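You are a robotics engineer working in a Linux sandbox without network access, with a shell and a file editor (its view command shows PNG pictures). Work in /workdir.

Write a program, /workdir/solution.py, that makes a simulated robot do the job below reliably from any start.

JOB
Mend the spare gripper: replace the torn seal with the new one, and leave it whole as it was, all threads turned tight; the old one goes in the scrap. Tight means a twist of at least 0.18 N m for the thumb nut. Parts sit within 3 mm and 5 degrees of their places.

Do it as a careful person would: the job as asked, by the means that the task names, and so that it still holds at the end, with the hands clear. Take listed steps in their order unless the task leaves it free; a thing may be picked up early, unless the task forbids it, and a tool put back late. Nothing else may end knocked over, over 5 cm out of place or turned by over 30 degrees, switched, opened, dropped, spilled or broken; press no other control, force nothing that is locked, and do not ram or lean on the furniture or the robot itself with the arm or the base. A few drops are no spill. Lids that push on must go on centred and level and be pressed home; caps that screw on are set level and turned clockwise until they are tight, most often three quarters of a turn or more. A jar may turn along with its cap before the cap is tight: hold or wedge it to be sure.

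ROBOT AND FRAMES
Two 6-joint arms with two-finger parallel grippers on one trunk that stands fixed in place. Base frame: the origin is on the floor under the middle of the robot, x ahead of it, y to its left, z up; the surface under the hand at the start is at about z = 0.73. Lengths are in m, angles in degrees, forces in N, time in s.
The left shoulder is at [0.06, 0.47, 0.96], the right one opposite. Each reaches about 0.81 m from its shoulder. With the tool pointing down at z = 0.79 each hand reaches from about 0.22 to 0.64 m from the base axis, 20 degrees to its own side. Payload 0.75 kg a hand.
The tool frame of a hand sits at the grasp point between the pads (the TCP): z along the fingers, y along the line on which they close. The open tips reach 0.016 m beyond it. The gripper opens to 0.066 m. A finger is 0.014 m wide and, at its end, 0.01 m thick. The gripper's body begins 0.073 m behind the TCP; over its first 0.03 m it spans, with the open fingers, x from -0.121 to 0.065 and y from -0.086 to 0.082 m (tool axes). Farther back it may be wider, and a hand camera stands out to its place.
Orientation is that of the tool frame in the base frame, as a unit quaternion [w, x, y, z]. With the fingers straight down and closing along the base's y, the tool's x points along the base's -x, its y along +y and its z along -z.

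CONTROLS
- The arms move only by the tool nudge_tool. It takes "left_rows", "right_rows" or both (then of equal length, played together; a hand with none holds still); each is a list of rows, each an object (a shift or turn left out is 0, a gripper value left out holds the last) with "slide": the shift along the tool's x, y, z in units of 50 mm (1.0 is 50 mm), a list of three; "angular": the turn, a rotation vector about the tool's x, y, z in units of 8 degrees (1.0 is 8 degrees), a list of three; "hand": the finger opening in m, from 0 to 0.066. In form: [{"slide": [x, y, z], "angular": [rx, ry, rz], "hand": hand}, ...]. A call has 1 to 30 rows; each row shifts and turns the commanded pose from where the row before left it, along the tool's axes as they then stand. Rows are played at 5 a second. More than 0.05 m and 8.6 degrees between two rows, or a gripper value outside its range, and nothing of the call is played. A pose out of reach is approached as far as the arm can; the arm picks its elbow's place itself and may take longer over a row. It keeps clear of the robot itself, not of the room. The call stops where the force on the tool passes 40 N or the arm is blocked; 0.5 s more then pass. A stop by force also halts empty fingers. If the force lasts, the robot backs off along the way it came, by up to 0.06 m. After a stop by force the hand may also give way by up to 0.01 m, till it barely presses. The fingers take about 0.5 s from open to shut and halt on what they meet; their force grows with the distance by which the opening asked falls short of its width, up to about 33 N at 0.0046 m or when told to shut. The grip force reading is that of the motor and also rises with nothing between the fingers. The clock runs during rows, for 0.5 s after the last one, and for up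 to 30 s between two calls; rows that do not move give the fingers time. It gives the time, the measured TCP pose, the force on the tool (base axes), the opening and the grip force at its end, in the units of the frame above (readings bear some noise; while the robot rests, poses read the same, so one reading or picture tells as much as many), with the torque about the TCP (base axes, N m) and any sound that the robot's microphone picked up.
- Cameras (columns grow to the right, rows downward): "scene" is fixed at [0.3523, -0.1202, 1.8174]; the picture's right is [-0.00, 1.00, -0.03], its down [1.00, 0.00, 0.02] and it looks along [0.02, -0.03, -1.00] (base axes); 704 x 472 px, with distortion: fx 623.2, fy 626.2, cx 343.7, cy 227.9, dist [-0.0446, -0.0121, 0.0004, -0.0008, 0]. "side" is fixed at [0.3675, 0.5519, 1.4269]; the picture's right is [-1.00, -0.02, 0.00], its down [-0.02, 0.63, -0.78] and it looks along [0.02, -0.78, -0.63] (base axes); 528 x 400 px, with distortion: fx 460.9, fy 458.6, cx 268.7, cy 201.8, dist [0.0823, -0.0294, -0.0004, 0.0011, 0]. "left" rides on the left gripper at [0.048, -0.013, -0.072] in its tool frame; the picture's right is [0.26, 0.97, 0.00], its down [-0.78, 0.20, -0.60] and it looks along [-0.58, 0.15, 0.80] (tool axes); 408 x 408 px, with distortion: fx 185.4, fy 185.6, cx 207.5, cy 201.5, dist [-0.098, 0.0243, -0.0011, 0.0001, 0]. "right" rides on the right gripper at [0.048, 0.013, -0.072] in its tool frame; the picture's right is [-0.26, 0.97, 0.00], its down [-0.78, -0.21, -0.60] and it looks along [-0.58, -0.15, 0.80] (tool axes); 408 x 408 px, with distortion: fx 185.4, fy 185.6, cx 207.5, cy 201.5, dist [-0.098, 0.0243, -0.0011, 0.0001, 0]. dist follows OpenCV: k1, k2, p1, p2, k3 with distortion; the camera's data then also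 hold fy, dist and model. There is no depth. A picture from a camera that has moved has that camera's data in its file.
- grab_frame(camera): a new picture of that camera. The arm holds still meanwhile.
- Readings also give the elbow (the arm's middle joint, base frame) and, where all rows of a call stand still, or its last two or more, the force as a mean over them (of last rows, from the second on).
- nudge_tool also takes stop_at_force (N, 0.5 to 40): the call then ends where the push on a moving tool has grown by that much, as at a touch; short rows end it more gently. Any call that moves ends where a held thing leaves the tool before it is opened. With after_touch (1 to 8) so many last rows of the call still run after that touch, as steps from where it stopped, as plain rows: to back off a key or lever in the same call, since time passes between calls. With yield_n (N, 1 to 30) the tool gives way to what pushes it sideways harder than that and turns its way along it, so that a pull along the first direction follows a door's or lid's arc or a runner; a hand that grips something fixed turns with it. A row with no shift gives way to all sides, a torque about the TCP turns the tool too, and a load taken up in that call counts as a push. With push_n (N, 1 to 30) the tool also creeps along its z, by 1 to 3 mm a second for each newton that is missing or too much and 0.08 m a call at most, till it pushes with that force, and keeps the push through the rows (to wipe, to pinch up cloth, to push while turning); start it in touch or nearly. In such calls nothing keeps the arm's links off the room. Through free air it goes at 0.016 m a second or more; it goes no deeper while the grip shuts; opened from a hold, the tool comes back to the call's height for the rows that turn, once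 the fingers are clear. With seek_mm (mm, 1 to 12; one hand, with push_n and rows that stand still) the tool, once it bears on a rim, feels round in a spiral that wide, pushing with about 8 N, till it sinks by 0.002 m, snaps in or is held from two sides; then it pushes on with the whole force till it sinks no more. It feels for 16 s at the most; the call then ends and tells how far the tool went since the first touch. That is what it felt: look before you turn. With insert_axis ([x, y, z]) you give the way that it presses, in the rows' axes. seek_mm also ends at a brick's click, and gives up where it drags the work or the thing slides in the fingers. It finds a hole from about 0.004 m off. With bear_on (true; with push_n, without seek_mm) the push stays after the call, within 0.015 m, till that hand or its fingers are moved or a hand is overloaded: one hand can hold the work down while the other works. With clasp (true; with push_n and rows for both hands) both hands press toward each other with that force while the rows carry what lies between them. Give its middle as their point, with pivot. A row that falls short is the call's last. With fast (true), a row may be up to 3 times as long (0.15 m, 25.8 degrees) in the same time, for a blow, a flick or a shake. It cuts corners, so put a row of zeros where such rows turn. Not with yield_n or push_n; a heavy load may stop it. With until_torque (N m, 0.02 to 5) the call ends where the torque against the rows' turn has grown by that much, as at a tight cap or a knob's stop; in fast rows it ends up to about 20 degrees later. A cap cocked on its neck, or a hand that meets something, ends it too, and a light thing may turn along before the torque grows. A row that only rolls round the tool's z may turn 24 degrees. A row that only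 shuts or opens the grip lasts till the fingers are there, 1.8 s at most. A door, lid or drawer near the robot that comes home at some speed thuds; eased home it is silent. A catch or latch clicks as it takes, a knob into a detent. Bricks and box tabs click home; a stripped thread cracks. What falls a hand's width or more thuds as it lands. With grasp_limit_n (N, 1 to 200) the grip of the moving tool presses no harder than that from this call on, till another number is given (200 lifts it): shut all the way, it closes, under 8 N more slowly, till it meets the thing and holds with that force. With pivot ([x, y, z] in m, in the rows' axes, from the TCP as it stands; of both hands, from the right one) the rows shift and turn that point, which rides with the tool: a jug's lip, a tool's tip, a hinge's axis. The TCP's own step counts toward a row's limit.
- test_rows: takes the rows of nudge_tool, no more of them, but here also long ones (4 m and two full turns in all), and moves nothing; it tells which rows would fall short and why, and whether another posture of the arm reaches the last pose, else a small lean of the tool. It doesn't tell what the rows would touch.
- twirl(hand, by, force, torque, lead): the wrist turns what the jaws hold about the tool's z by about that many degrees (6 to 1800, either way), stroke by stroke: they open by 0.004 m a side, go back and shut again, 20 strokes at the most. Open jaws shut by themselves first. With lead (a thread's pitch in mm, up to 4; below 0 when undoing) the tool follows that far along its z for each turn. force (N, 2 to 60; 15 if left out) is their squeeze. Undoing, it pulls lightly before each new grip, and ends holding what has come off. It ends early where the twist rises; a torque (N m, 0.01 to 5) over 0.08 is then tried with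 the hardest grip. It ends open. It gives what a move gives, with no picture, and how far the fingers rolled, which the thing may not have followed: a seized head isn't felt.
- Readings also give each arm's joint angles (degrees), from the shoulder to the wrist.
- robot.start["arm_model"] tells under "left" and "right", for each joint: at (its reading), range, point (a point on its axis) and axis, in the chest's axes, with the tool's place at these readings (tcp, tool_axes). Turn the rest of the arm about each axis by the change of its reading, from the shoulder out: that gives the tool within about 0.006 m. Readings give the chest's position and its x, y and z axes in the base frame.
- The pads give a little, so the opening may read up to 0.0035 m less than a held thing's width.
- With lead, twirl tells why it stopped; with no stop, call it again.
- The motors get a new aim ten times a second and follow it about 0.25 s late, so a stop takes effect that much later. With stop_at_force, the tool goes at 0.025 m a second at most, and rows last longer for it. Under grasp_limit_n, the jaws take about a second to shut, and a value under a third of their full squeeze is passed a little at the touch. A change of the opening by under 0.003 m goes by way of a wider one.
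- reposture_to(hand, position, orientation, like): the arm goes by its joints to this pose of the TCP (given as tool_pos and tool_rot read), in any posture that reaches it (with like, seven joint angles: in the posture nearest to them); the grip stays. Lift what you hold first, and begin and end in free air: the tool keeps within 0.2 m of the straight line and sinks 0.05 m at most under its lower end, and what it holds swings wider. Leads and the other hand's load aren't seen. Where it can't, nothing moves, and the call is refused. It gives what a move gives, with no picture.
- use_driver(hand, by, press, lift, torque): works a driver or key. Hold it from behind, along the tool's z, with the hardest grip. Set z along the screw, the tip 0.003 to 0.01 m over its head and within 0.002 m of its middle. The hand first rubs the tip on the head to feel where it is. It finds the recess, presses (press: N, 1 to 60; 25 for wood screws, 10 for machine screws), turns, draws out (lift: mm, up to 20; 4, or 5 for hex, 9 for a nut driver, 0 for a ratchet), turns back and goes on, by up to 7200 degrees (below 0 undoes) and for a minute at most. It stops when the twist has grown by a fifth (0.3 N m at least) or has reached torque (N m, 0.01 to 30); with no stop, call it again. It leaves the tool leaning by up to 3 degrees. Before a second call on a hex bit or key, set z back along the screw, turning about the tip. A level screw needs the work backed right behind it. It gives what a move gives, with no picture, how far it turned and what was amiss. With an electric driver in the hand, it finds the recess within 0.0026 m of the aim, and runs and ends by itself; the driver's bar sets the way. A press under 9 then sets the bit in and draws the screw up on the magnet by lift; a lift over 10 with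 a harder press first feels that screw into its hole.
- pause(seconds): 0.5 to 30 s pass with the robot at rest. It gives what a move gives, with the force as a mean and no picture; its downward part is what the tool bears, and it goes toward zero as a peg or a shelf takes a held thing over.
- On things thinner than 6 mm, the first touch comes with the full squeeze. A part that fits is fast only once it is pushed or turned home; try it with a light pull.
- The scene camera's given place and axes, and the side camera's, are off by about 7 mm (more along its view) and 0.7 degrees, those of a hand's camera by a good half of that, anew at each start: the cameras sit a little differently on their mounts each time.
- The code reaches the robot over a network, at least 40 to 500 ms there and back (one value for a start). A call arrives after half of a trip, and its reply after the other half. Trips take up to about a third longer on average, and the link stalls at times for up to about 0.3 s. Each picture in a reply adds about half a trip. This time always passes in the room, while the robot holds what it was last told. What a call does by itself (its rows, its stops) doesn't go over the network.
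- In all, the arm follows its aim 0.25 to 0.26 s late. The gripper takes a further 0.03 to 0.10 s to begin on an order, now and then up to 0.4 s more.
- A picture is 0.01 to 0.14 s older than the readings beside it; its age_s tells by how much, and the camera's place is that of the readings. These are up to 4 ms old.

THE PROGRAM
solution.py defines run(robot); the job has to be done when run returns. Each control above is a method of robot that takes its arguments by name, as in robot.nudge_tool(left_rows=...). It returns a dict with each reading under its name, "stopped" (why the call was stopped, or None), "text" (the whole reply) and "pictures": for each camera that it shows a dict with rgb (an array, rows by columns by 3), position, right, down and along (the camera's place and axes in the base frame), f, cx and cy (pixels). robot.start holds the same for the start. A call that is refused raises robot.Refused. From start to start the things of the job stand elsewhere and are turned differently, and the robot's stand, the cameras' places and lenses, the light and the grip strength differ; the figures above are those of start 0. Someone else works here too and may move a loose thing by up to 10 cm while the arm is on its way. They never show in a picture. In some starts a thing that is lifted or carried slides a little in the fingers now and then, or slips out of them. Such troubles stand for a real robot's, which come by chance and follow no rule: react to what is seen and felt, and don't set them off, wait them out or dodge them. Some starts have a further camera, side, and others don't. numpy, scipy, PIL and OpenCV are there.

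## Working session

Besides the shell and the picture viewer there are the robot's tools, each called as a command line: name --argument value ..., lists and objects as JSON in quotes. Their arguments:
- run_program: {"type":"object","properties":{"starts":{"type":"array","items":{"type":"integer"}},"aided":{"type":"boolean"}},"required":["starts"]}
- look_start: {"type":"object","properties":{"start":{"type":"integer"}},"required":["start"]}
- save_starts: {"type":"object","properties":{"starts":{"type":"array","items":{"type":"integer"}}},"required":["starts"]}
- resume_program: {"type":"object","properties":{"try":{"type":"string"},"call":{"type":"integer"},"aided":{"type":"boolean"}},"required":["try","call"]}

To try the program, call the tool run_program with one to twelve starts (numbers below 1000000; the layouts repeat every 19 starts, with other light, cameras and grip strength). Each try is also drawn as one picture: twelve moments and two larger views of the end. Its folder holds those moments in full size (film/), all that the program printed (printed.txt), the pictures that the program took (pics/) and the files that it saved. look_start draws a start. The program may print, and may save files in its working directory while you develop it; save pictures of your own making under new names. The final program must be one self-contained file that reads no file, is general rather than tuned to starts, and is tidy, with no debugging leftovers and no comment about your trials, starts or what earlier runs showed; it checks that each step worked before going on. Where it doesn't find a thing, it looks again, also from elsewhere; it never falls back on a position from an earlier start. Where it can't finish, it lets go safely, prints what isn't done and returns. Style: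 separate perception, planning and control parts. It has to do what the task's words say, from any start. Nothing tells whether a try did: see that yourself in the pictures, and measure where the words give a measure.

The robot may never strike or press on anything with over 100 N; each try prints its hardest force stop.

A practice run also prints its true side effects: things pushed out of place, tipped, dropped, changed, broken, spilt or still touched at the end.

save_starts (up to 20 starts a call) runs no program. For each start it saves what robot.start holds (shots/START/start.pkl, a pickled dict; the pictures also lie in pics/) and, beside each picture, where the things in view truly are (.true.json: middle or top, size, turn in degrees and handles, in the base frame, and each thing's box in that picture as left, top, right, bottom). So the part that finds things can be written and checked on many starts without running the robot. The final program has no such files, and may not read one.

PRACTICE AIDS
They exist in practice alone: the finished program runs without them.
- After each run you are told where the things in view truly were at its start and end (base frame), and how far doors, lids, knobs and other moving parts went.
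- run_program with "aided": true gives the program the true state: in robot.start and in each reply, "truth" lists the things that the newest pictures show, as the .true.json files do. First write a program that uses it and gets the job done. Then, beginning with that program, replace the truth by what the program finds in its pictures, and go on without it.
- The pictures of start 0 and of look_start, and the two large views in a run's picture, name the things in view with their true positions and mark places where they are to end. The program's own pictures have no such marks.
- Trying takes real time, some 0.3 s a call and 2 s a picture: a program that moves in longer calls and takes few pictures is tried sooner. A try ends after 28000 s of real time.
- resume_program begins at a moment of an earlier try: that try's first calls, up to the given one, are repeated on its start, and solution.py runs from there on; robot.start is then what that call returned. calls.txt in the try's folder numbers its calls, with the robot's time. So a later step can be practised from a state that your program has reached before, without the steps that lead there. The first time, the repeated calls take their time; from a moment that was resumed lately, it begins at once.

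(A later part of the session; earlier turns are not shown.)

```bash
cd /workdir && for r in 12 24 26 13; do echo == $r; grep -B7 -A6 "slipped out\|met something\|shifted in\|force on the tool" runs/024_start$r/dev.txt | grep -v "roll " | cut -c1-175 | head -48; done
```

```text
== 12
 135  385 CHECKPOINT 04
 135  385 BRING cover plate table
 135  385  plan right  cost 0.56 from (360.0 -131.3 121.2 yaw -0 tilt 0) tool (360.0 -131.3 133.7 yaw -90 lean 0) to (310.0 -310.0 2.7 yaw 15 tilt 0) tool (310.0 -310.0 15.2 y
 136  391   went right (358.7 -130.9 176.8 yaw -90 lean 0) miss [-1.27  0.39  0.56] F [0.  1.1 0.8]
 137  391   stand p16 right True m0.86/n437 innov [0.3 0.7 -0.3 | 0.0 -0.0 -0.0] 0.2s
 140  397   grip 0.0 tool (361.1 -130.5 134.2 yaw -90 lean 0) part  F [1.8 2.2 0.2] w 55.1
 141  400   ! stopped in row 9 (right hand): the held thing left the tool; the commanded pose is now the measured one None
 141  400 >>> trying again: the cover plate slipped out of the jaws
 144  409   went right (361.3 -137.1 207.1 yaw -0 lean 1) miss [1.97 1.86 7.37] F [-1.8 -1.3 -1.5]
 145  409   search p17 cover plate (False,) (360.7 -131.7 122.2 yaw -0 tilt 0) m0.80/n292 m0.44/n174 m1.00/n37 true-bel [ 3.32  0.72 -0.74] tilt 0 2.1s
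 145  409  plan right  cost 0.57 from (360.2 -131.0 121.7 yaw -0 tilt 0) tool (360.2 -131.0 134.2 yaw -90 lean 0) to (310.0 -310.0 3.2 yaw -30 tilt 0) tool (310.0 -310.0 15.7 
 146  417   went right (359.8 -128.8 176.5 yaw -90 lean 0) miss [-0.41  2.26 -0.23] F [ 1.1  1.1 -1.2]
 147  417   stand p18 right True m0.86/n443 innov [0.0 0.4 -0.2 | 0.1 0.0 -0.1] 0.2s
 147  417   locate p18 cover plate (360.1 -131.2 121.8 yaw -0 tilt 0) m0.84/n334 [-0.1 -0.2 0.1 | 0.0 0.0 0.1] true-bel [ 3.88  0.2  -0.34] tilt 0
--
 201  556   locate p27 new seal (359.6 -131.7 111.8 yaw -0 tilt 0) m0.90/n307 [-0.2 -0.2 0.5 | 0.0 0.0 -0.1] true-bel [3.42 1.71 0.15] tilt 0
 201  556 CHECKPOINT 07
 201  556 BRING cover plate seat
 201  556  plan right final cost 0.10 from (308.7 -307.6 -0.6 yaw -30 tilt 0) tool (308.7 -307.6 15.9 yaw -120 lean 0) to (359.8 -131.5 121.4 yaw -0 tilt 0) tool (359.8 -131.5
 202  560   went right (307.0 -308.6 53.8 yaw -120 lean 0) miss [-1.71 -0.95 -0.61] F [-1.3 -1.3 -2. ]
 203  560   locate p28 cover plate (308.1 -307.7 0.9 yaw -30 tilt 0) m0.98/n327 [-0.5 -0.4 0.7 | 0.0 0.0 0.0] true-bel [ 4.92  2.75 -1.41] tilt 0
 206  567   grip 0.0 tool (308.6 -308.1 18.0 yaw -120 lean 0) part  F [0.4 0.5 0.1] w 55.3
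 207  570   ! stopped in row 12 (right hand): the force on the tool passed its limit at 51 N (the readings are from after the stop); the commanded pose is now the measured one
 207  570 >>> trying again: the right hand met something on its way
 209  576   went right (305.8 -313.5 36.7 yaw -122 lean 1) miss [-4.22 -3.48  6.26] F [ 0.5 -1.1 -1.2]
 211  581   let go (311.0 -309.4 1.7 yaw -31 tilt 1) F [-7.5 -4.3 21.3]
 212  582   grip 65.6 tool (310.2 -309.3 17.9 yaw -121 lean 1) part  F [-5.7 -3.8 13.8] w 65.4
 214  585   locate p29 cover plate (302.8 -320.4 0.8 yaw -31 tilt 0) m0.97/n340 [-1.3 -13.7 -0.7 | -0.9 -0.3 -0.1] true-bel [ 5.17  2.43 -1.33] tilt 0
 214  585  plan right final cost 0.11 from (302.8 -320.4 -0.6 yaw -31 tilt 0) tool (302.8 -320.4 15.9 yaw -121 lean 0) to (359.8 -131.5 121.4 yaw -0 tilt 0) tool (359.8 -131.5
 215  588   went right (302.6 -320.8 54.0 yaw -121 lean 0) miss [-0.2  -0.41 -0.38] F [ 0.3  0.7 -0.4]
 216  588   locate p30 cover plate (302.9 -320.6 0.9 yaw -31 tilt 0) m0.98/n329 [0.1 -0.1 0.0 | 0.0 0.0 -0.0] true-bel [ 5.1   2.55 -1.37] tilt 0
 218  592   settle True 1 miss [0.7 -0.1 -0.7 | 0.4 -0.3 -0.5]
 220  596   grip 0.0 tool (303.6 -320.7 17.9 yaw -121 lean 0) part  F [-0.4 -0.4  0.3] w 55.2
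 221  600   ! stopped in row 14 (right hand): the held thing left the tool; the commanded pose is now the measured one None
 221  600 >>> trying again: the cover plate slipped out of the jaws
 224  609   went right (323.7 -257.8 205.9 yaw -0 lean 1) miss [-0.02 -1.08  6.53] F [ 0.  -0.6 -2.6]
 225  609   search p31 cover plate (False,) (308.1 -296.9 -0.9 yaw -29 tilt 0) m0.99/n340 m0.99/n340 m0.44/n340 true-bel [3.93 0.92 0.44] tilt 0 2.1s
 225  609  plan right final cost 0.14 from (308.1 -296.9 -0.6 yaw -29 tilt 0) tool (308.1 -296.9 15.9 yaw -119 lean 0) to (359.8 -131.5 121.4 yaw -0 tilt 0) tool (359.8 -131.5
 226  617   went right (310.7 -295.5 55.1 yaw -119 lean 0) miss [2.62 1.47 0.71] F [-0.7  0.2 -1.1]
 227  617   locate p32 cover plate (307.6 -298.3 0.9 yaw -29 tilt 0) m0.96/n340 [0.3 -1.4 1.9 | 0.0 0.0 -0.1] true-bel [ 4.35  2.32 -1.44] tilt 0
 230  624   grip 0.0 tool (308.1 -299.1 18.4 yaw -120 lean 0) part  F [-0.6 -1.2 -1.1] w 55.4
== 24
  74  205   grip 0.0 tool (412.0 -60.0 153.5 yaw -109 lean 0) part  F [3.2 3.  1.3] w 24.6
  77  211   settle True 1 miss [-0.1 -0.1 0.1 | -0.3 0.8 0.2]
  79  216   grip 0.0 tool (411.5 -61.0 152.8 yaw -109 lean 0) part  F [-4.2 -3.9 -0.3] w 24.7
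  81  222   sink -8.0 tool (412.3 -60.7 157.3 yaw -159 lean 0) part  F [ 1.3  1.5 -1.3] w 24.7
  83  229   ! stopped in row 21 (right hand): the held thing left the tool; the commanded pose is now the measured one thud, thud, thud
  83  229 >>> trying again: the thumb nut slipped out of the jaws
  86  237   went right (366.6 -115.7 203.3 yaw 1 lean 1) miss [2.38 4.99 6.38] F [ 1.8  1.6 -0.1]
  87  237   search p13 thumb nut (False,) None m1.00/n8 m1.00/n8 m0.53/n15  1.6s
  87  237   search p13 thumb nut (True,) None m0.84/n19 m0.39/n64 m1.00/n8  2.6s
  88  246   went right (365.4 -122.2 196.2 yaw 90 lean 0) miss [ 1.13 -1.54 -0.71] F [ 1.1  1.7 -0.3]
  89  246   search p14 thumb nut (False,) None m0.86/n44 m0.41/n64 m0.80/n12  2.0s
  89  246   search p14 thumb nut (True,) None m0.86/n44 m0.61/n64 m1.00/n30  3.4s
== 26
 278  709   stand p33 right True m0.71/n585 innov [-0.4 -0.7 -0.3 | -0.3 0.0 0.2] 0.2s
 278  709 CHECKPOINT 09
 278  709 BRING thumb nut seat
 278  709  plan right final cost 0.09 from (330.2 -439.8 -2.6 yaw 0 tilt 0) tool (330.2 -439.8 13.9 yaw 150 lean 0) to (356.6 -195.5 134.6 yaw -90 tilt 0) tool (356.6 -195.5 1
 279  714   went right (336.5 -440.1 59.0 yaw 151 lean 0) miss [ 6.31 -0.24 -0.39] F [ 0.6 -0.4 -0.4]
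 280  714   locate p34 thumb nut (329.6 -439.0 -2.6 yaw 0 tilt 0) m0.84/n44 [-0.6 0.9 0.0 | 0.0 0.0 -0.0] true-bel [8.4  1.97 2.57] tilt 0
 283  720   ! stopped in row 1 (right hand): the force on the tool passed its limit at 40 N (the readings are from after the stop); the commanded pose is now the measured one 
 283  720   grip 0.0 tool (329.5 -438.8 14.6 yaw 150 lean 0) part  F [-0.3  0.2  0.9] w 27.2
 284  725   went right (360.4 -197.8 182.7 yaw -180 lean 1) miss [ 3.96 -2.33  3.54] F [-2.  -1.3 -1.1]
 285  725   hold p35 False m0.05/n44 m0.05/n44 [0.0 0.0 0.0 | 0.0 0.0 0.0] true-bel [  3.27 130.82 -34.48] tilt 0
 285  725 >>> trying again: the thumb nut has shifted in the jaws
 287  731   went right (567.9 -379.5 27.8 yaw 150 lean 0) miss [-1.96  0.44 -0.89] F [-4.  -1.1 -0.2]
 289  735   let go (568.1 -380.4 -4.2 yaw -120 tilt 0) F [ 0.3 -1.3  2.2]
 290  736   grip 34.5 tool (568.6 -380.3 13.0 yaw 150 lean 0) part  F [ 0.4 -0.2  0.8] w 34.5
 292  739   locate p36 thumb nut None m0.00/n44 expected (568.1 -380.4 -4.2 yaw -120 tilt 0) true-bel [-227.18  -54.61    4.19] tilt 0
 292  739 >>> trying again: the thumb nut is not where it was
 293  745   went right (567.5 -379.9 193.7 yaw -0 lean 0) miss [-0.67  0.51 -3.75] F [ 4.1  1.1 -1. ]
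== 13
 145  388 CHECKPOINT 05
 145  388 BRING torn seal tray
 145  388  plan right final cost 0.02 from (407.7 -132.9 110.1 yaw -1 tilt 0) tool (407.7 -132.9 122.6 yaw -91 lean 0) to (499.1 -403.9 5.1 yaw -1 tilt 0) tool (499.1 -403.9 1
 146  392   went right (405.8 -131.0 166.0 yaw -90 lean 0) miss [-1.98  1.94 -0.03] F [ 1.6  1.9 -0.4]
 147  392   stand p18 right True m0.89/n418 innov [0.4 0.2 0.1 | -0.1 0.1 0.1] 0.2s
 150  399   grip 0.0 tool (407.3 -133.6 123.6 yaw -91 lean 0) part  F [0.4 0.  0. ] w 52.9
 151  402   ! stopped in row 14 (right hand): the held thing left the tool; the commanded pose is now the measured one None
 151  402 >>> trying again: the torn seal slipped out of the jaws
 154  411   went right (419.8 -221.0 202.9 yaw -0 lean 1) miss [3.93 2.27 4.54] F [4.  2.6 0.4]
 155  411   search p19 torn seal (False,) (408.7 -135.1 140.4 yaw -1 tilt 0) m1.00/n243 m1.00/n243 m1.00/n243 true-bel [6.26 2.13 1.63] tilt 0 1.5s
 155  411  plan right final cost 0.05 from (408.7 -135.1 140.4 yaw -1 tilt 0) tool (408.7 -135.1 152.9 yaw 89 lean 0) to (499.1 -403.8 5.4 yaw -1 tilt 0) tool (499.1 -403.8 17
 156  418   went right (408.9 -136.4 198.3 yaw 89 lean 0) miss [ 0.2  -1.22  1.96] F [-0.9 -1.6 -0.6]
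 157  418   stand p20 right False m0.36/n363 innov [1.4 0.0 0.6 | -0.1 0.2 0.1] 0.1s
 157  418   locate p20 torn seal (407.7 -135.7 139.9 yaw -1 tilt 0) m0.95/n333 [-1.0 -0.6 -0.4 | 0.0 0.0 0.0] true-bel [7.31 2.69 2.08] tilt 0
--
 168  441 BRING new seal seat
 168  441  plan left  cost 0.43 from (465.8 97.9 12.4 yaw 30 tilt 0) tool (465.8 97.9 24.9 yaw -60 lean 0) to (300.0 10.0 1.9 yaw 0 tilt 0) tool (300.0 10.0 14.4 yaw -90 lean 
 169  450   went right (299.7 -351.2 320.5 yaw -0 lean 0) miss [-0.27  1.24  0.51] F [ 1.2  0.8 -0.1]
 170  454   went left (464.9 98.6 68.7 yaw -60 lean 0) miss [-0.96  0.74  0.29] F [ 0.2 -0.7 -1.7]
 171  454   locate p23 new seal (465.2 95.3 13.8 yaw 30 tilt 0) m0.84/n332 [-1.8 -2.0 1.5 | 0.0 0.0 0.1] true-bel [3.75 4.66 0.15] tilt 0
 174  460   grip 0.0 tool (465.2 94.8 27.7 yaw -60 lean 0) part  F [ 2.8 -0.9  1.3] w 53.1
 175  463   ! stopped in row 12 (left hand): the held thing left the tool; the commanded pose is now the measured one None
 175  463 >>> trying again: the new seal slipped out of the jaws
 178  472   went left (296.6 356.1 324.0 yaw -0 lean 2) miss [-3.36  3.5   4.01] F [-0.8  0.8 -0.4]
 179  477   went right (337.5 -7.9 200.2 yaw 39 lean 0) miss [ 3.42 -0.27  1.88] F [-1.6 -3.6 -1.5]
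 180  477   search p24 new seal (False,) (434.0 83.5 4.3 yaw 29 tilt 15) m0.94/n309 m0.94/n309 m0.62/n196 true-bel [3.04 3.17 3.82] tilt 18 1.4s
 180  477  plan left  cost 0.49 from (434.0 83.5 6.4 yaw 29 tilt 15) tool (429.8 80.8 25.4 yaw -61 lean 15) to (300.0 10.0 -1.6 yaw 0 tilt 0) tool (300.0 10.0 18.1 yaw -90 lea
 181  486   went right (299.5 -352.5 318.6 yaw 0 lean 0) miss [-0.5  -0.11 -1.36] F [-1.2 -0.5 -0.9]
 182  490   went left (420.3 72.1 61.7 yaw -61 lean 15) miss [-1.63 -3.71  1.2 ] F [ 0.8 -1.6 -0.9]
```

```bash
cd /workdir && ls && wc -l src/* && cat build.sh && cat src/z_job.py
```

```text
__pycache__
build.sh
dev.py
devlog.py
e1.py
e2.py
e3.py
e4.py
e5.py
e6.py
e7.py
ed.py
exp1.py
exp2.py
exp3.py
exp4.py
exp5.py
expbase.py
jfit.py
kin_dev.py
lg.sh
model_dev.py
mont.py
pics
pv.py
runs
shots
solution.py
src
start0
t1.py
t10.py
t11.py
t12.py
t12b.py
t13.py
t14.py
t15.py
t16.py
t17.py
t18.py
t19.py
t2.py
t20.py
t3.py
t4.py
t5.py
t6.py
t7.py
t8.py
t9.py
tmp
x_res.py
x_survey.py
    96 src/a_geometry.py
   399 src/b_vision.py
   171 src/c_models.py
    94 src/d_calibration.py
   176 src/d_world.py
   240 src/d_zeyes.py
    86 src/e_kinematics.py
   387 src/f_planning.py
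    84 src/f_rake.py
   211 src/g_arm.py
   293 src/h_skills.py
   137 src/z_job.py
  2374 total
#!/bin/bash
# usage: build.sh main.py [...]  (dev)   |  build.sh final
cd /workdir
if [ "$1" = final ]; then cat src/[a-z]_*.py > solution.py; else cat src/[a-z]_*.py devlog.py "$@" > solution.py; fi
python3 -m py_compile solution.py


# ----------------------------------------------------------------------------
# The job
# ----------------------------------------------------------------------------

class Job:
    """Takes the spare gripper apart, changes its seal and puts it together again."""

    ATTEMPTS = 12

    def __init__(self, robot):
        start, sides = robot.start, ("right", "left")
        chest = pose(start["chest position"], Rotation.from_matrix(np.array(start["chest axes"]).T).as_matrix())
        linkages = {side: Linkage(start["arm_model"][side], chest) for side in sides}
        calibration = Calibration(linkages, {side: linkages[side].angles(reading_pose(start, side)) for side in sides})
        self.robot, self.bench = robot, Bench(calibration)
        self.arms = [Arm(robot, side, linkages[side], calibration) for side in sides]
        self.hands = Hands(self.bench, self.arms)
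        bench = self.bench
        self.steps = [*((thing, "table") for thing in (*bench.fingers, *bench.nuts, bench.plate)), (bench.torn, "tray"),
                      *((thing, "seat") for thing in (bench.seal, bench.plate, *bench.nuts, *bench.fingers)),
                      (bench.torn, "tray")]

    def survey(self):
        """Finds the spare gripper, calibrates both hands on it, finds the tray and the new seal and maps the table."""
        bench, hands, eyes, views = self.bench, self.hands, self.hands.eyes, []
        for arm in self.arms:
            first = View(arm, self.robot.start["pictures"][arm.side])
            arm.glide((home_of(arm), CRUISE), opening=OPEN)
            views.append(arm.look())
            arm.mount = fit_mount(arm, [first, views[-1]])
        for x, y in ((0.33, -0.15), (0.33, 0.15), (0.42, -0.2), (0.42, 0.2), (0.3, 0), (0.4, -0.4), (0.4, 0.4)):
            arm = self.arms[y > 0]
            hands.go_home(self.arms[y <= 0])
            arm.glide((upright((x, y, TABLE + 0.33)) @ FLIP, CRUISE))
            views.append(arm.look())
            if eyes.sight_stand(views[-1]):
                break
        else:
            raise Trouble("the spare gripper cannot be found")
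        self.arms.sort(key=lambda arm: np.linalg.norm(arm.linkage.shoulder - bench.stand[:3, 3]))
        worker, helper = self.arms
        for arm, aside, height, yaw in ((worker, (-0.02, -0.03), 0.28, 90), (worker, (-0.02, 0.03), 0.28, -90),
                                        (helper, (0, 0), 0.3, 0), (helper, (-0.06, 0.05), 0.26, 25)):
            view = hands.look_at(arm, bench.stand[:3, 3] + (*aside, 0), height, yaw * DEG)
            if view:
                eyes.sight_stand(view)
                views.append(view)
        for thing in (bench.tray, bench.seal):
            sightings = (eyes.search(view, thing, view.camera[:3, 3], 0.35) for view in views[::-1 if thing.seat is not None else 1])
            T = next((T for T in sightings if T is not None), None)
            if T is None:
                thing.last_seen = bench.stand[:3, 3] + (0, 0.2 if thing is bench.seal else -0.2, 0)
                hands.find(thing)
            else:
                bench.note(thing, T)
        T = bench.where(bench.seal)
        bench.note(bench.seal, upright((*T[:2, 3], bench.level + BLOCK_HIGH), yaw_of(T)))
        bench.chart(view.top(bench.level) for view in views)
        reserve_spots(bench, worker, helper)

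    def arrived(self, thing, destination):
        if destination == "seat":
            return thing.seated and thing.fast
        if thing.seated:
            return False
        if destination == "tray":
            return self.bench.in_tray(thing) == 1
        return self.bench.height_of(thing) < 12 * MM and self.bench.in_tray(thing) == 0

    def advance(self, thing, destination):
        """Makes one move toward the destination."""
        hands = self.hands
        plan = plan_move(self.bench, self.arms, thing, destination)
        if plan is None:
            sweep = plan_sweep(self.bench, self.arms, thing)
            if sweep:
                return hands.sweep_out(thing, *sweep)
            if thing is not self.bench.torn and self.bench.torn.loose is not None and self.bench.in_tray(self.bench.torn):
                return self.advance(self.bench.torn, "table")
            self.bench.lose(thing, self.bench.where(thing)[:3, 3])
            raise Trouble(f"there is no way to take the {thing.name}")
        if destination == "seat" and thing.seated and thing.kind is NUT:
            return hands.tighten(plan)
        hands.take(plan)
        if not plan.final:
            hands.set_down(plan.arm, plan.goal)
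        elif destination == "tray":
            hands.scrap(plan.arm, plan.goal)
        else:
            hands.fit(plan.arm, plan.goal)

    def bring(self, thing, destination):
        """Gets a thing to the table, into the tray or fast on its seat, in as many moves as it takes."""
        trouble = None
        for _ in range(self.ATTEMPTS):
            try:
                if trouble:
                    self.hands.recover(trouble)
                trouble = None
                for wanted in (self.bench.tray, thing):
                    if self.bench.where(wanted) is None:
                        self.hands.find(wanted)
                if self.arrived(thing, destination):
                    return
                self.advance(thing, destination)
            except (Trouble, self.robot.Refused) as error:
                print("trying again:", error)
                trouble = error
        raise Trouble(f"the {thing.name} could not be brought to the {destination}")

    def mend(self):
        self.survey()
        while self.steps:
            self.bring(*self.steps[0])
            self.steps.pop(0)

    def withdraw(self, trouble):
        try:
            self.hands.recover(trouble)
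        except (Trouble, self.robot.Refused) as error:
            print(error)
        for arm in self.arms:
            self.hands.go_home(arm)


def run(robot):
    job, trouble = Job(robot), None
    try:
        job.mend()
    except (Trouble, robot.Refused) as error:
        trouble = error
        print("stopped:", error)
    job.withdraw(trouble)
    for thing, destination in job.steps:
        print(f"not done: {thing.name} to the {destination}")
```

```bash
cd /workdir && cat src/h_skills.py
```

```text
# ----------------------------------------------------------------------------
# Control: what the hands can do
# ----------------------------------------------------------------------------

CRUISE, CAREFUL, GENTLE = 32 * MM, 9 * MM, 5 * MM       # the tool's way in one row
PRESS = 3 * MM                                           # how far a thing is aimed beyond where it comes to rest
BORNE = 9                                                # N from below, beyond which it surely has
STROKE, NUT_CLEAR = 155 * DEG, 34 * MM                   # half a stroke of the wrist; the jaws' opening between strokes
SNUG, FIRM, TIGHT = 0.12, 0.23, 0.31                     # N m beyond the wrist's own friction


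class Hands:
    """Looks, takes, carries, fits and screws, with one hand over the bench at a time."""

    def __init__(self, bench, arms):
        self.bench, self.arms, self.eyes = bench, arms, Eyes(bench)
        self.headroom = 18 * MM

    def travel(self, arm, goal, opening=None, free=True):
        """Goes to a pose over whatever is in the way."""
        for other in self.arms:
            if other is not arm:
                self.go_home(other)
        self.cross(arm, goal, opening, free)

    def cross(self, arm, goal, opening=None, free=True):
        points = loaded_points(arm, max(arm.width, opening or 0))
        rise, *way = route(arm, goal, Terrain(self.bench), points, self.headroom)
        if arm.glide((rise, CAREFUL), *((T, CRUISE) for T in way), (goal, CAREFUL), opening=opening, free=free):
            self.headroom += 15 * MM
            self.bench.shun(goal[:3, 3])
            raise Trouble(f"the {arm.side} hand met something on its way")

    def go_home(self, arm):
        if np.linalg.norm(arm.tool[:3, 3] - home_of(arm)[:3, 3]) > 40 * MM:
            self.cross(arm, home_of(arm))

    def look_at(self, arm, target, height, yaw=0.0):
        """A view of a point from that high over the table, or None if the arm cannot get one."""
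        T = viewpoint(arm, target, height, Terrain(self.bench), yaw)
        if T is None:
            return None
        self.travel(arm, T, None if arm.held else OPEN)
        return arm.look()

    def look_past(self, arm, T):
        """A view from beside a pose, so that the held thing does not hide what is under it."""
        self.travel(arm, min((T @ shift(y=side * 60 * MM) for side in (1, -1)), key=lambda T: T[0, 3]))
        return arm.look()

    def find(self, thing):
        """Looks for a thing round where it was last seen, from one place after another."""
        centre = thing.last_seen
        ring = [centre + 0.11 * rot((0, 0, angle))[:, 0] for angle in np.array([180, 60, -60, 120, -120, 0]) * DEG]
        looks = [(centre, 0.2, 0, 0.12), (centre, 0.2, 90, 0.15), (centre, 0.2, -90, 0.15),
                 *((target, 0.2, 0, 0.15) for target in ring), *((2 * target - centre, 0.28, 0, 0.2) for target in ring)]
        for target, height, yaw, radius in looks:
            arm = min([arm for arm in self.arms if arm.held] or self.arms,
                      key=lambda arm: np.linalg.norm(target - arm.linkage.shoulder) + 0.1 * self.arms.index(arm))
            view = self.look_at(arm, target, height, yaw * DEG)
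            for leaning in (False, True) if view else ():
                T = self.eyes.search(view, thing, target, radius, leaning)
                if T is not None:
                    return self.bench.note(thing, T)
        raise Trouble(f"the {thing.name} cannot be found")

    def confirm(self, view, thing):
        if not self.eyes.verify(view, thing):
            raise Trouble(f"the {thing.name} is not where it was")

    def reach(self, plan):
        """Brings the open jaws round a thing; returns the tool's aim."""
        arm, hold, thing = plan.arm, plan.hold, plan.hold.thing
        thing.tried.append(plan.tool)
        self.travel(arm, backed(plan.tool, hover_height(hold)), hold.grasp.opening)
        self.confirm(arm.look(), thing)
        moved = gap(plan.place, self.bench.where(thing))
        if np.linalg.norm(moved[:3]) > 9 * MM or np.linalg.norm(moved[3:]) > 9 * DEG:
            raise Trouble(f"the {thing.name} lies otherwise than planned")
        T = plan.place @ step(moved) @ inv(plan.place) @ plan.tool
        above = backed(T, hover_height(hold) - 22 * MM)
        arm.glide((above, CAREFUL))
        arm.settle(above, across=1.8 * MM, height=5 * MM, spin=2 * DEG)
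        stopped = arm.glide((T, CAREFUL), free=False)
        if not stopped:
            arm.settle(T, across=2 * MM, height=1.2 * MM, spin=3 * DEG, tries=2, free=False)
        if stopped or gap(arm.tool, T)[2] > 6.5 * MM:
            raise Trouble(f"the jaws met something on their way to the {thing.name}")
        return T

    def take(self, plan):
        arm, hold, thing = plan.arm, plan.hold, plan.hold.thing
        T = self.reach(plan)
        if thing.kind is NUT and thing.seated:
            self.unscrew(arm, thing)
            hold.T = shift(z=arm.tool[2, 3] - self.bench.where(thing)[2, 3] - hold.T[2, 3]) @ hold.T
        elif abs(arm.grip(0) - hold.grasp.width) < 3 * MM:
            hold.T = shift(*gap(arm.tool, T)[:3] * (1, 0, 1)) @ hold.T
        else:
            raise Trouble(f"the jaws did not close well on the {thing.name}")
        arm.held, thing.tried = hold, []
        self.bench.lose(thing, arm.tool[:3, 3])
        move = way_out(arm, self.bench)
        if move is not None:
            raised = shift(z=7 * MM) @ arm.tool
            arm.glide((raised, GENTLE), (move @ raised, GENTLE), free=False)

    def let_go(self, arm):
        """Opens the jaws without first easing off, backs away and looks at what was left there; returns that view."""
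        hold, thing = arm.held, arm.held.thing
        self.bench.note(thing, arm.tool @ hold.T)
        arm.held = None
        arm.grip(hold.grasp.release)
        arm.glide((backed(arm.tool, hover_height(hold)), CAREFUL))
        view = arm.look()
        self.confirm(view, thing)
        return view

    def set_down(self, arm, goal):
        T = goal @ inv(arm.held.T)
        self.travel(arm, shift(z=14 * MM) @ T)
        for height in (PRESS / 2, -PRESS):
            if arm.glide((shift(z=height) @ T, GENTLE), free=False) or arm.force[2] > BORNE:
                break
        return self.let_go(arm)

    def scrap(self, arm, goal):
        """Lays the held thing into the tray, after a look past it to see that the tray is still there."""
        bench, hold = self.bench, arm.held
        view = self.look_past(arm, shift(z=70 * MM) @ goal @ inv(hold.T))
        self.eyes.check_hold(view)
        if not self.eyes.verify(view, bench.tray):
            self.find(bench.tray)
        goal, _ = best_goal(arm, hold, arm.tool, tray_goals(bench), Terrain(bench))
        if goal is None:
            raise Trouble(f"the {hold.thing.name} cannot go into the tray as it is held")
        self.confirm(self.set_down(arm, goal), bench.tray)

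    def fit(self, arm, goal):
        """Threads the held part on to its posts or studs and lets it go on its seat."""
        hold, bench, thing = arm.held, self.bench, arm.held.thing
        seat = bench.seat_of(thing)
        seat = min((seat @ alike for alike in thing.kind.alike), key=lambda T: np.linalg.norm(gap(bench.stand @ T, goal)))
        gates = {NUT: [STUD_TOP], FINGER: [POST_TOP]}.get(thing.kind, [POST_TOP, STUD_TOP])

        def tool_at(height):
            return bench.stand @ shift(z=height - seat[2, 3]) @ seat @ inv(hold.T)

        def height():
            return (arm.tool @ hold.T)[2, 3] - bench.level

        def passes(gate, radii):
            T = arm.lifted(tool_at(gate), 3.5 * MM)
            if np.linalg.norm(gap(arm.tool, T)[:3]) > 5 * MM:
                arm.glide((T, GENTLE))
            arm.settle(T, hold.T[:3, 3], across=0.7 * MM, height=2 * MM, spin=0.5 * MM / thing.kind.radius)
            for attempt in range(3):
                depth = height() - gate + (4 + attempt) * MM
                miss = apply(tool_at(gate), hold.T[:3, 3]) - apply(arm.tool, hold.T[:3, 3])
                arm.stir(depth, hold.T[:3, 3], miss[:2], radii[attempt]) if attempt else arm.sink(depth)
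                if height() < gate - 2.5 * MM:
                    return True
            return False

        for again, radii in enumerate((mm(0, 1.5, 3), mm(0, 3, 4.5), mm(0, 3, 6))):
            if again and thing.kind.slab:
                self.eyes.sight_stand(self.look_past(arm, tool_at(gates[0] + 45 * MM)))
            self.travel(arm, tool_at(gates[0] + 22 * MM))
            view = arm.look()
            if not self.eyes.check_hold(view):
                raise Trouble(f"the {thing.name} has shifted in the jaws")
            self.eyes.sight_stand(view)
            if strain(arm, tool_at(seat[2, 3])) == np.inf or tool_at(0)[2, 2] > -np.cos(30 * DEG):
                raise Trouble(f"the {thing.name} sits too crooked in the jaws")
            if all(passes(gate, radii) for gate in gates):
                break
        else:
            raise Trouble(f"the {thing.name} does not go on")
        arm.heard = ""
        if thing.kind is not NUT:
            for beyond in mm(5, 8, 11, 14):
                arm.glide((tool_at(seat[2, 3] - beyond), GENTLE), free=False)
                if clicked(arm) if thing.kind is FINGER else height() < seat[2, 3] + 1.5 * MM:
                    break
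        self.let_go(arm)
        thing.fast = thing.seated and (thing.kind is not NUT) and (thing.kind is not FINGER or clicked(arm))

    def sweep_out(self, thing, plan, stroke):
        """Takes a slab by its end, sweeps a thing into the open with it and lays it back."""
        arm, (over, start, end, away) = plan.arm, stroke
        self.take(plan)
        self.travel(arm, over)
        arm.glide((start, GENTLE), free=False)
        tip = max(apply(plan.hold.T, thing_points(plan.hold.thing.kind)), key=lambda point: point[2])
        arm.settle(start, tip, across=3 * MM, height=2 * MM, spin=3 * DEG, tries=2, free=False)
        self.bench.lose(thing, self.bench.where(thing)[:3, 3] + end[:3, 3] - start[:3, 3])
        if arm.glide((end, GENTLE), free=False) or arm.glide((away, CAREFUL), free=False):
            raise Trouble(f"the {thing.name} cannot be swept that way")
        self.set_down(arm, plan.goal)

    def regrip(self, arm, nut, roll):
        """Opens the jaws a little, rolls the wrist back and takes the nut again."""
        arm.relax(NUT_CLEAR)
        over = (self.bench.stand @ nut.seat)[:3, 3]
        T = arm.tool
        T[:3, 3] = *over[:2], np.clip(T[2, 3], over[2] + 20 * MM, over[2] + 24 * MM)
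        arm.settle(T, across=2.5 * MM, height=1.5 * MM, tries=2, free=False)
        arm.roll(roll - arm.q[5])
        if abs(arm.grip(0) - 2 * NUT_RADIUS) > 3.5 * MM:
            raise Trouble("the jaws did not close well on the thumb nut")

    def unscrew(self, arm, nut):
        """Turns a nut back till it follows a light pull; ends with the jaws shut on it."""
        for _ in range(20):
            self.regrip(arm, nut, STROKE)
            arm.roll(-2 * STROKE)
            nut.turned -= STROKE - arm.q[5]
            if nut.turned < -0.05 * NUT_THREAD:
                nut.fast, nut.turned, before = False, 0.0, arm.tool
                arm.sink(-8 * MM)
                if arm.tool[2, 3] - before[2, 3] > 2 * MM:
                    return arm.glide((before, GENTLE), free=False)
        raise Trouble("a thumb nut does not come off")

    def screw_down(self, arm, nut):
        """Turns a nut on till it is tight; one that binds too soon is turned back and started anew."""
        idle = []
        for _ in range(20):
            self.regrip(arm, nut, -STROKE)
            while arm.q[5] < STROKE - 15 * DEG:
                before = arm.q[5]
                stopped = arm.roll(min(STROKE - before, 200 * DEG), 8 * DEG, until_torque=SNUG)
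                nut.turned += arm.q[5] - before
                if not stopped:
                    idle.append(arm.twist)
                elif self.draws_tight(arm, np.clip(np.median(idle), 0.03, 0.1) if idle else 0.1):
                    if nut.turned > 0.7 * NUT_THREAD:
                        return
                    return self.unscrew(arm, nut)
        raise Trouble("a thumb nut does not get tight")

    @staticmethod
    def draws_tight(arm, friction):
        """Turns on in small steps; true if the twist grows to the full, or if the jaws slip round at nearly that."""
        peak = 0
        for count in range(20):
            arm.roll(3 * DEG)
            twist = arm.twist - friction
            peak = max(peak, twist)
            if twist > TIGHT or (peak > FIRM and twist < peak - SNUG):
                return True
            if arm.q[5] > STROKE + 8 * DEG or (count > 2 and twist < SNUG / 2):
                break
        return False

    def tighten(self, plan):
        arm, nut = plan.arm, plan.hold.thing
        self.reach(plan)
        self.screw_down(arm, nut)
        arm.relax(NUT_CLEAR)
        arm.glide((backed(arm.tool, hover_height(plan.hold)), CAREFUL))
        if not nut.turned:
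            raise Trouble("a thumb nut did not start straight")
        nut.fast = True
        self.eyes.sight_stand(arm.look())

    def recover(self, trouble):
        """After a step that failed: puts down what is still held and backs away with open jaws."""
        for arm in self.arms:
            hold = arm.held
            if hold and not isinstance(trouble, Slipped):
                arm.relax()
                terrain, kind = Terrain(self.bench), hold.thing.kind
                for rest in kind.rests:
                    goals = table_goals(self.bench, hold.thing, self.arms[0], arm, terrain, rest, arm.tool[:3, 3])
                    goal, _ = best_goal(arm, hold, arm.tool, goals, terrain)
                    if goal is not None:
                        return self.set_down(arm, goal)
                room = terrain.clearance(arm.tool, loaded_points(arm, arm.width))
                arm.glide((shift(z=-max(room, 0)) @ arm.tool, CAREFUL), free=False)
            if hold:
                self.bench.lose(hold.thing, arm.tool[:3, 3])
                arm.held = None
            if Terrain(self.bench).clearance(arm.tool, hand_points(arm.width)) < 15 * MM or hold:
                arm.relax(min(OPEN, max(arm.width, 20 * MM) + 10 * MM))
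                arm.glide((backed(arm.tool, 40 * MM), CAREFUL), free=False)


def clicked(arm):
    """Whether a catch was heard to take, and not to come undone since."""
    return arm.heard.rfind("snap") > arm.heard.rfind("pop")
```

```bash
cd /workdir && cat src/g_arm.py src/f_rake.py
```

```text
# ----------------------------------------------------------------------------
# Control: one arm
# ----------------------------------------------------------------------------

class Trouble(Exception):
    """A step did not work."""


class Slipped(Trouble):
    """The held thing has left the jaws."""


def reading_pose(reply, side):
    w, x, y, z = reply[side + "_tool_rot"]
    return pose(reply[side + "_tool_pos"], Rotation.from_quat([x, y, z, w]).as_matrix())


class Friction:
    """Kalman filter over how far each joint's command must lie from its reading: by its sag, and by its play either
    way. The rows are relative, so it also finds by how much the robot's command has drifted from the one kept here."""

    PLAY = np.array([0.14, 0.55, 0.36, 0.15, 0.19, 0.18]) * DEG
    STRAY = np.array([0.08, 0.2, 0.18, 0.08, 0.12, 0.1]) * DEG
    WEIGHT = np.array([-1.15, -0.3, -0.4, 0.55]) * DEG

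    def __init__(self, linkage):
        self.linkage = linkage
        self.state = np.r_[np.zeros(6), self.PLAY, self.WEIGHT]
        self.covariance = np.diag(np.r_[self.STRAY, 0.22 * self.PLAY, np.full(4, 0.2 * DEG), np.zeros(6)] ** 2)

    @staticmethod
    def slope(q, way):
        upper, fore = np.sin(q[1]), np.sin(q[1] + q[2])
        weight = np.zeros((6, 4))
        weight[1], weight[2, 2] = (upper, fore, 0, way[1] * max(upper, 0)), fore
        return np.c_[np.eye(6), np.diag(way), weight]

    def aim(self, q, way=np.zeros(6)):
        """The command that brings joints, each moving its way, to these angles; with no way, the one that rests there."""
        return q + self.slope(q, way) @ self.state

    def doubt_command(self, q, angles):
        lever = self.linkage.jacobian(q, np.zeros(3)) * angles
        self.covariance[-6:, -6:] += lever @ lever.T

    def learn(self, q, way, short, travel):
        """Takes in how far each joint fell short of its aim after a move in free air; returns the command's drift."""
        keep = np.r_[np.full(6, np.exp(-0.1 - travel / (10 * DEG))), np.ones(16)]
        P = self.covariance * np.outer(keep, keep)
        P[:6, :6] += np.diag((1 - keep[:6] ** 2) * self.STRAY ** 2)
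        moved = np.abs(way) == 1
        slope = np.c_[self.slope(q, way), -np.linalg.inv(self.linkage.jacobian(q, np.zeros(3)))][moved]
        doubt = slope @ P @ slope.T + np.eye(moved.sum()) * (0.06 * DEG) ** 2
        gain, limit = P @ slope.T @ np.linalg.inv(doubt), 3 * np.sqrt(np.diag(doubt))
        state = np.r_[self.state, np.zeros(6)]
        state = keep * state + gain @ np.clip(short[moved] + slope @ (state - keep * state), -limit, limit)
        state[6:12] = np.clip(state[6:12], 0.5 * self.PLAY, 1.8 * self.PLAY)
        self.state, self.covariance = state[:-6], P - gain @ slope @ P
        return step(state[-6:])


class Arm:
    """Moves one hand to true poses in spite of its joints' offsets, sag and friction."""

    def __init__(self, robot, side, linkage, calibration):
        self.robot, self.side, self.linkage, self.calibration = robot, side, linkage, calibration
        self.reply = robot.start
        self.given_mount = inv(reading_pose(self.reply, side)) @ Picture(robot.start["pictures"][side]).reported
        self.mount = self.given_mount
        self.friction = Friction(linkage)
        self.command = linkage.tool(self.friction.aim(self.q))
        self.friction.doubt_command(self.q, 0.7 * DEG)
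        self.held = None
        self.heard = ""
        self.sightings = 0

    @property
    def q(self):
        return self.linkage.angles(reading_pose(self.reply, self.side))

    @property
    def tool(self):
        return self.calibration.true_tool(self.side, self.q)

    @property
    def width(self):
        return self.reply[self.side + "_gripper_width"]

    @property
    def force(self):
        return np.array(self.reply[self.side + "_wrist_force"])

    @property
    def twist(self):
        """The torque that resists a clockwise roll."""
        return -reading_pose(self.reply, self.side)[:3, 2] @ self.reply[self.side + "_moment"]

    def angles_for(self, T):
        return self.calibration.angles_for(self.side, T)

    def look(self):
        return View(self, self.robot.grab_frame(camera=self.side)["pictures"][self.side])

    def send(self, rows, **options):
        """Plays rows of (twist, opening); returns why the arm stopped early, if it did."""
        for first in range(0, len(rows), 30):
            batch, command = [], self.command
            for move, opening in rows[first:first + 30]:
                batch.append({"slide": (move[:3] / 0.05).tolist(), "angular": (move[3:] / (8 * DEG)).tolist()})
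                if opening is not None:
                    batch[-1]["hand"] = float(opening)
                command = command @ step(move)
            self.reply = self.robot.nudge_tool(**{self.side + "_rows": batch}, **options)
            stopped = self.reply["stopped"]
            self.command = reading_pose(self.reply, self.side) if stopped else command
            self.friction.doubt_command(self.q, 1.5 * Friction.PLAY if stopped else 0.025 * DEG)
            self.heard += " " + str(self.reply.get("heard") or "")
            if self.held and (self.width < 6 * MM or "left the tool" in (stopped or "")):
                raise Slipped(f"the {self.held.thing.name} slipped out of the jaws")
            if stopped:
                return stopped
        return None

    def rows_to(self, aims, opening=None):
        """The rows that command these angles one after another."""
        rows, here = [], self.command
        for q in aims:
            target = self.linkage.tool(q)
            whole = gap(here, target)
            parts = int(np.ceil(max(np.linalg.norm(whole[:3]) / 0.048, np.linalg.norm(whole[3:]) / (8.4 * DEG), 1e-6)))
            for remaining in range(parts, 0, -1):
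                move = gap(here, target) / remaining
                rows.append((move, None if rows else opening))
                here = here @ step(move)
        return rows

    def follow(self, path, opening=None, free=True, **options):
        """Runs along a list of angles, leading each joint by its friction, and relaxes at the end."""
        start = here = self.q
        way, aims = np.zeros(6), []
        for q in path:
            way, here = np.clip(way + (q - here) / (0.05 * DEG), -1, 1), q
            aims.append(self.friction.aim(q, way))
        stopped = self.send(self.rows_to([*aims, aims[-1], aims[-1], self.friction.aim(here)], opening), **options)
        if free and not stopped:
            self.command = self.friction.learn(here, way, here - self.q, np.abs(here - start)[:3].max()) @ self.command
        return stopped

    def glide(self, *legs, **options):
        """Moves the tool along straight legs, each a pose and a pace per row, with eased corners and ends."""
        track = [self.tool]
        for T, pace in legs:
            track += trace(track[-1], T, self.angles_for, pace)
        return self.follow(eased(np.array([self.q, *map(self.angles_for, track[1:])])), **options)

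    def relax(self, opening=None):
        """Takes the push off the hand where it stands, and then sets the jaws."""
        rows = self.rows_to([self.friction.aim(self.q)])
        self.send(rows if opening is None else [*rows, (np.zeros(6), opening), (np.zeros(6), None)])

    def grip(self, opening):
        self.send([(np.zeros(6), opening), (np.zeros(6), None)])
        return self.width

    def roll(self, angle, rate=22 * DEG, **options):
        count = int(np.ceil(abs(angle) / rate))
        return self.send([(np.r_[np.zeros(5), angle / count], None)] * count, **options)

    def lever(self, point):
        """How a point of the tool moves, and the tool turns, with each joint."""
        return self.linkage.jacobian(self.q, apply(reading_pose(self.reply, self.side), point))

    def settle(self, T, point=(0, 0, 0), across=1.0 * MM, height=1.5 * MM, spin=1.0 * DEG, tries=3, free=True):
        """Brings a point of the tool to where it is with the tool at T, by the shoulder and the wrist if they can."""
        for left in range(tries, -1, -1):
            now = self.tool
            miss = np.r_[apply(T, point) - apply(now, point), rotvec(T[:3, :3] @ now[:3, :3].T)]
            sideways, askew = np.linalg.norm(miss[:2]), np.linalg.norm(miss[3:5]) > 1.6 * DEG
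            if sideways < across and abs(miss[2]) < height and abs(miss[5]) < spin and not askew:
                return True
            if not left:
                return False
            change = self.angles_for(T) - self.q
            if not askew and sideways < 3 * MM and abs(miss[2]) < 6 * MM:
                used = [True, True, abs(miss[2]) > 0.8 * height, abs(miss[5]) > 0.6 * spin]
                joints, axes = np.array([3, 4, 1, 5])[used], np.array([0, 1, 2, 5])[used]
                change = np.zeros(6)
                change[joints] = np.linalg.lstsq(self.lever(point)[np.ix_(axes, joints)], miss[axes], rcond=None)[0]
            if self.follow([self.q + change], free=free):
                return False

    def lifted(self, T, height):
        """The pose from which the shoulder alone lowers the tool by that height to T."""
        q = self.angles_for(T)
        q[1] += height / self.linkage.jacobian(q)[2, 1]
        return self.calibration.true_tool(self.side, q)

    def sink(self, depth):
        """Lowers the tool by the shoulder alone, so that the other joints' friction cannot bend its way."""
        change = np.eye(6)[1] * -depth / self.lever(np.zeros(3))[2, 1]
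        return self.follow([self.q + part * change for part in (0.25, 0.5, 0.75, 1)], free=False)

    def stir(self, depth, point, centre, radius):
        """Bears down like sink while the wrist leads a point of the tool in a spiral round a centre nearby."""
        lever = self.lever(point)
        down = np.eye(6)[1] * -depth / lever[2, 1]
        sideways = np.eye(6)[:, 3:5] @ np.linalg.inv(lever[:2, 3:5])
        spiral = [radius * np.sin(np.pi * part) * rot((0, 0, 6 * np.pi * part))[:2, 0] for part in np.linspace(0, 1, 22)]
        return self.follow([self.q + down + sideways @ (centre + offset) for offset in spiral], free=False)


# ----------------------------------------------------------------------------
# Planning: sweeping a thing out of a nook that the hand does not fit into
# ----------------------------------------------------------------------------

def openness(arms, point, terrain):
    """The share of the ways round in which a hand could stand upright on the table at a point."""
    poses = [upright((*point[:2], terrain.level + 25 * MM), yaw * DEG) @ FLIP for yaw in range(0, 360, 30)]
    return np.mean([terrain.clearance(T, hand_points(OPEN)) > 0 and min(strain(arm, T) for arm in arms) < 0.06
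                    for T in poses])


def pushes(bench, arms, thing, terrain):
    """The straight ways over which a thing can slide, as (direction, length), those that end most in the open first."""
    points, tight = apply(bench.where(thing), thing_points(thing.kind)), Terrain(bench, thing, 0.0)
    middle, base = points.mean(0), points[:, 2].min() - bench.level

    def snags(move):
        return np.sum((tight.floor[cells(points + move)] > base + 3 * MM) | ~bench.inland[cells(points + move)])

    found = []
    for angle in np.arange(0, 360, 15) * DEG:
        way = rot((0, 0, angle))[:, 0]
        for length in np.arange(0.01, 0.25, 0.01):
            if snags(length * way) > snags(0):
                break
            if length > 0.025:
                end = middle + length * way
                out = min(np.linalg.norm((end - bench.stand[:3, 3])[:2]), 0.15)
                found.append((np.sqrt(openness(arms, end, terrain)) + 3 * out - 1.2 * length, way, length))
    return [entry[1:] for entry in sorted(found, key=lambda entry: -entry[0])]


def rake_grasps(kind):
    """Grasps on a slab's end that let it reach far beyond the finger tips, the farthest first."""
    def beyond(grasp):
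        return apply(inv(grasp.T), kind.hull)[:, 2].max()

    return sorted((grasp for grasp in GRASPS[kind] if beyond(grasp) > 70 * MM), key=lambda grasp: -beyond(grasp))


def rake_stroke(arm, hold, points, way, length, before, after):
    """The tool's poses for one stroke that pushes the points along: over its start, start, end and over its end."""
    blade, back = thing_points(hold.thing.kind), inv(hold.T)
    load = np.r_[hand_points(hold.grasp.width), apply(hold.T, blade)]
    hanging = turn(x=-np.pi / 2 * np.sign(-back[1, 3]))
    frame = upright((*points.mean(0)[:2], after.level), np.arctan2(way[1], way[0]) - np.pi / 2)
    points = apply(inv(frame), points)
    for aside, tilt, flip in product(mm(0, 9, -9, 18, -18), (20, -20, 35, -35, 5, -5, 50, -50), (0, np.pi)):
        slab = turn(x=tilt * DEG) @ turn(z=flip) @ hanging
        edge = apply(slab, blade)
        edge = edge[edge[:, 2] < edge[:, 2].min() + 14 * MM]
        offset = shift(aside - edge[:, 0].mean(), points[:, 1].min() - 9 * MM - edge[:, 1].max(), 3 * MM - edge[:, 2].min())
        start = frame @ offset @ slab @ back
        if not points_down(start) or after.room(start, load) < -9 * MM:
            continue
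        stroke = [shift(*way * part) @ start for part in np.linspace(0, length + 9 * MM, 8)]
        rise = max(0.0, -min(after.room(T, load) for T in stroke), -before.room(start, load))
        up = (start @ hold.T)[:3, 1] * np.sign((start @ hold.T)[2, 1])
        start, end = shift(z=rise) @ start, shift(z=rise) @ stroke[-1]
        poses = [shift(*45 * MM * up) @ start, start, end, shift(*45 * MM * up - 8 * MM * way) @ end]
        if (rise < min(points[:, 2].max(), 22 * MM) - 8 * MM and max(strain(arm, T) for T in poses) < 0.1 and
                before.clearance(poses[0], load) > 0 and after.clearance(poses[3], load) > 0 and
                before.room(start, load) > -0.5 * MM and all(forearm_clear(arm, T, before) for T in poses[1:3])):
            return poses
    return None


def plan_sweep(bench, arms, thing):
    """How to take a loose seal or plate as a rake, and the stroke that it then makes; or None."""
    before, after, rakes = Terrain(bench), Terrain(bench, thing), []
    for slab, arm in product((bench.torn, bench.plate, bench.seal), arms):
        if slab is not thing and slab.loose is not None:
            terrain = Terrain(bench, slab)
            place = terrain.grounded(slab.kind, bench.where(slab))
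            grasps = feasible_grasps(arm, slab, place, terrain, rake_grasps(slab.kind))
            rakes += [Plan(arm, hold, place, T, place, cost) for cost, T, hold in islice(grasps, 2)]
    points = apply(bench.where(thing), thing_points(thing.kind))
    for (way, length), plan in product(pushes(bench, arms, thing, after)[:150], rakes):
        stroke = rake_stroke(plan.arm, plan.hold, points, way, length, before, after)
        if stroke:
            return plan, stroke
    return None
```

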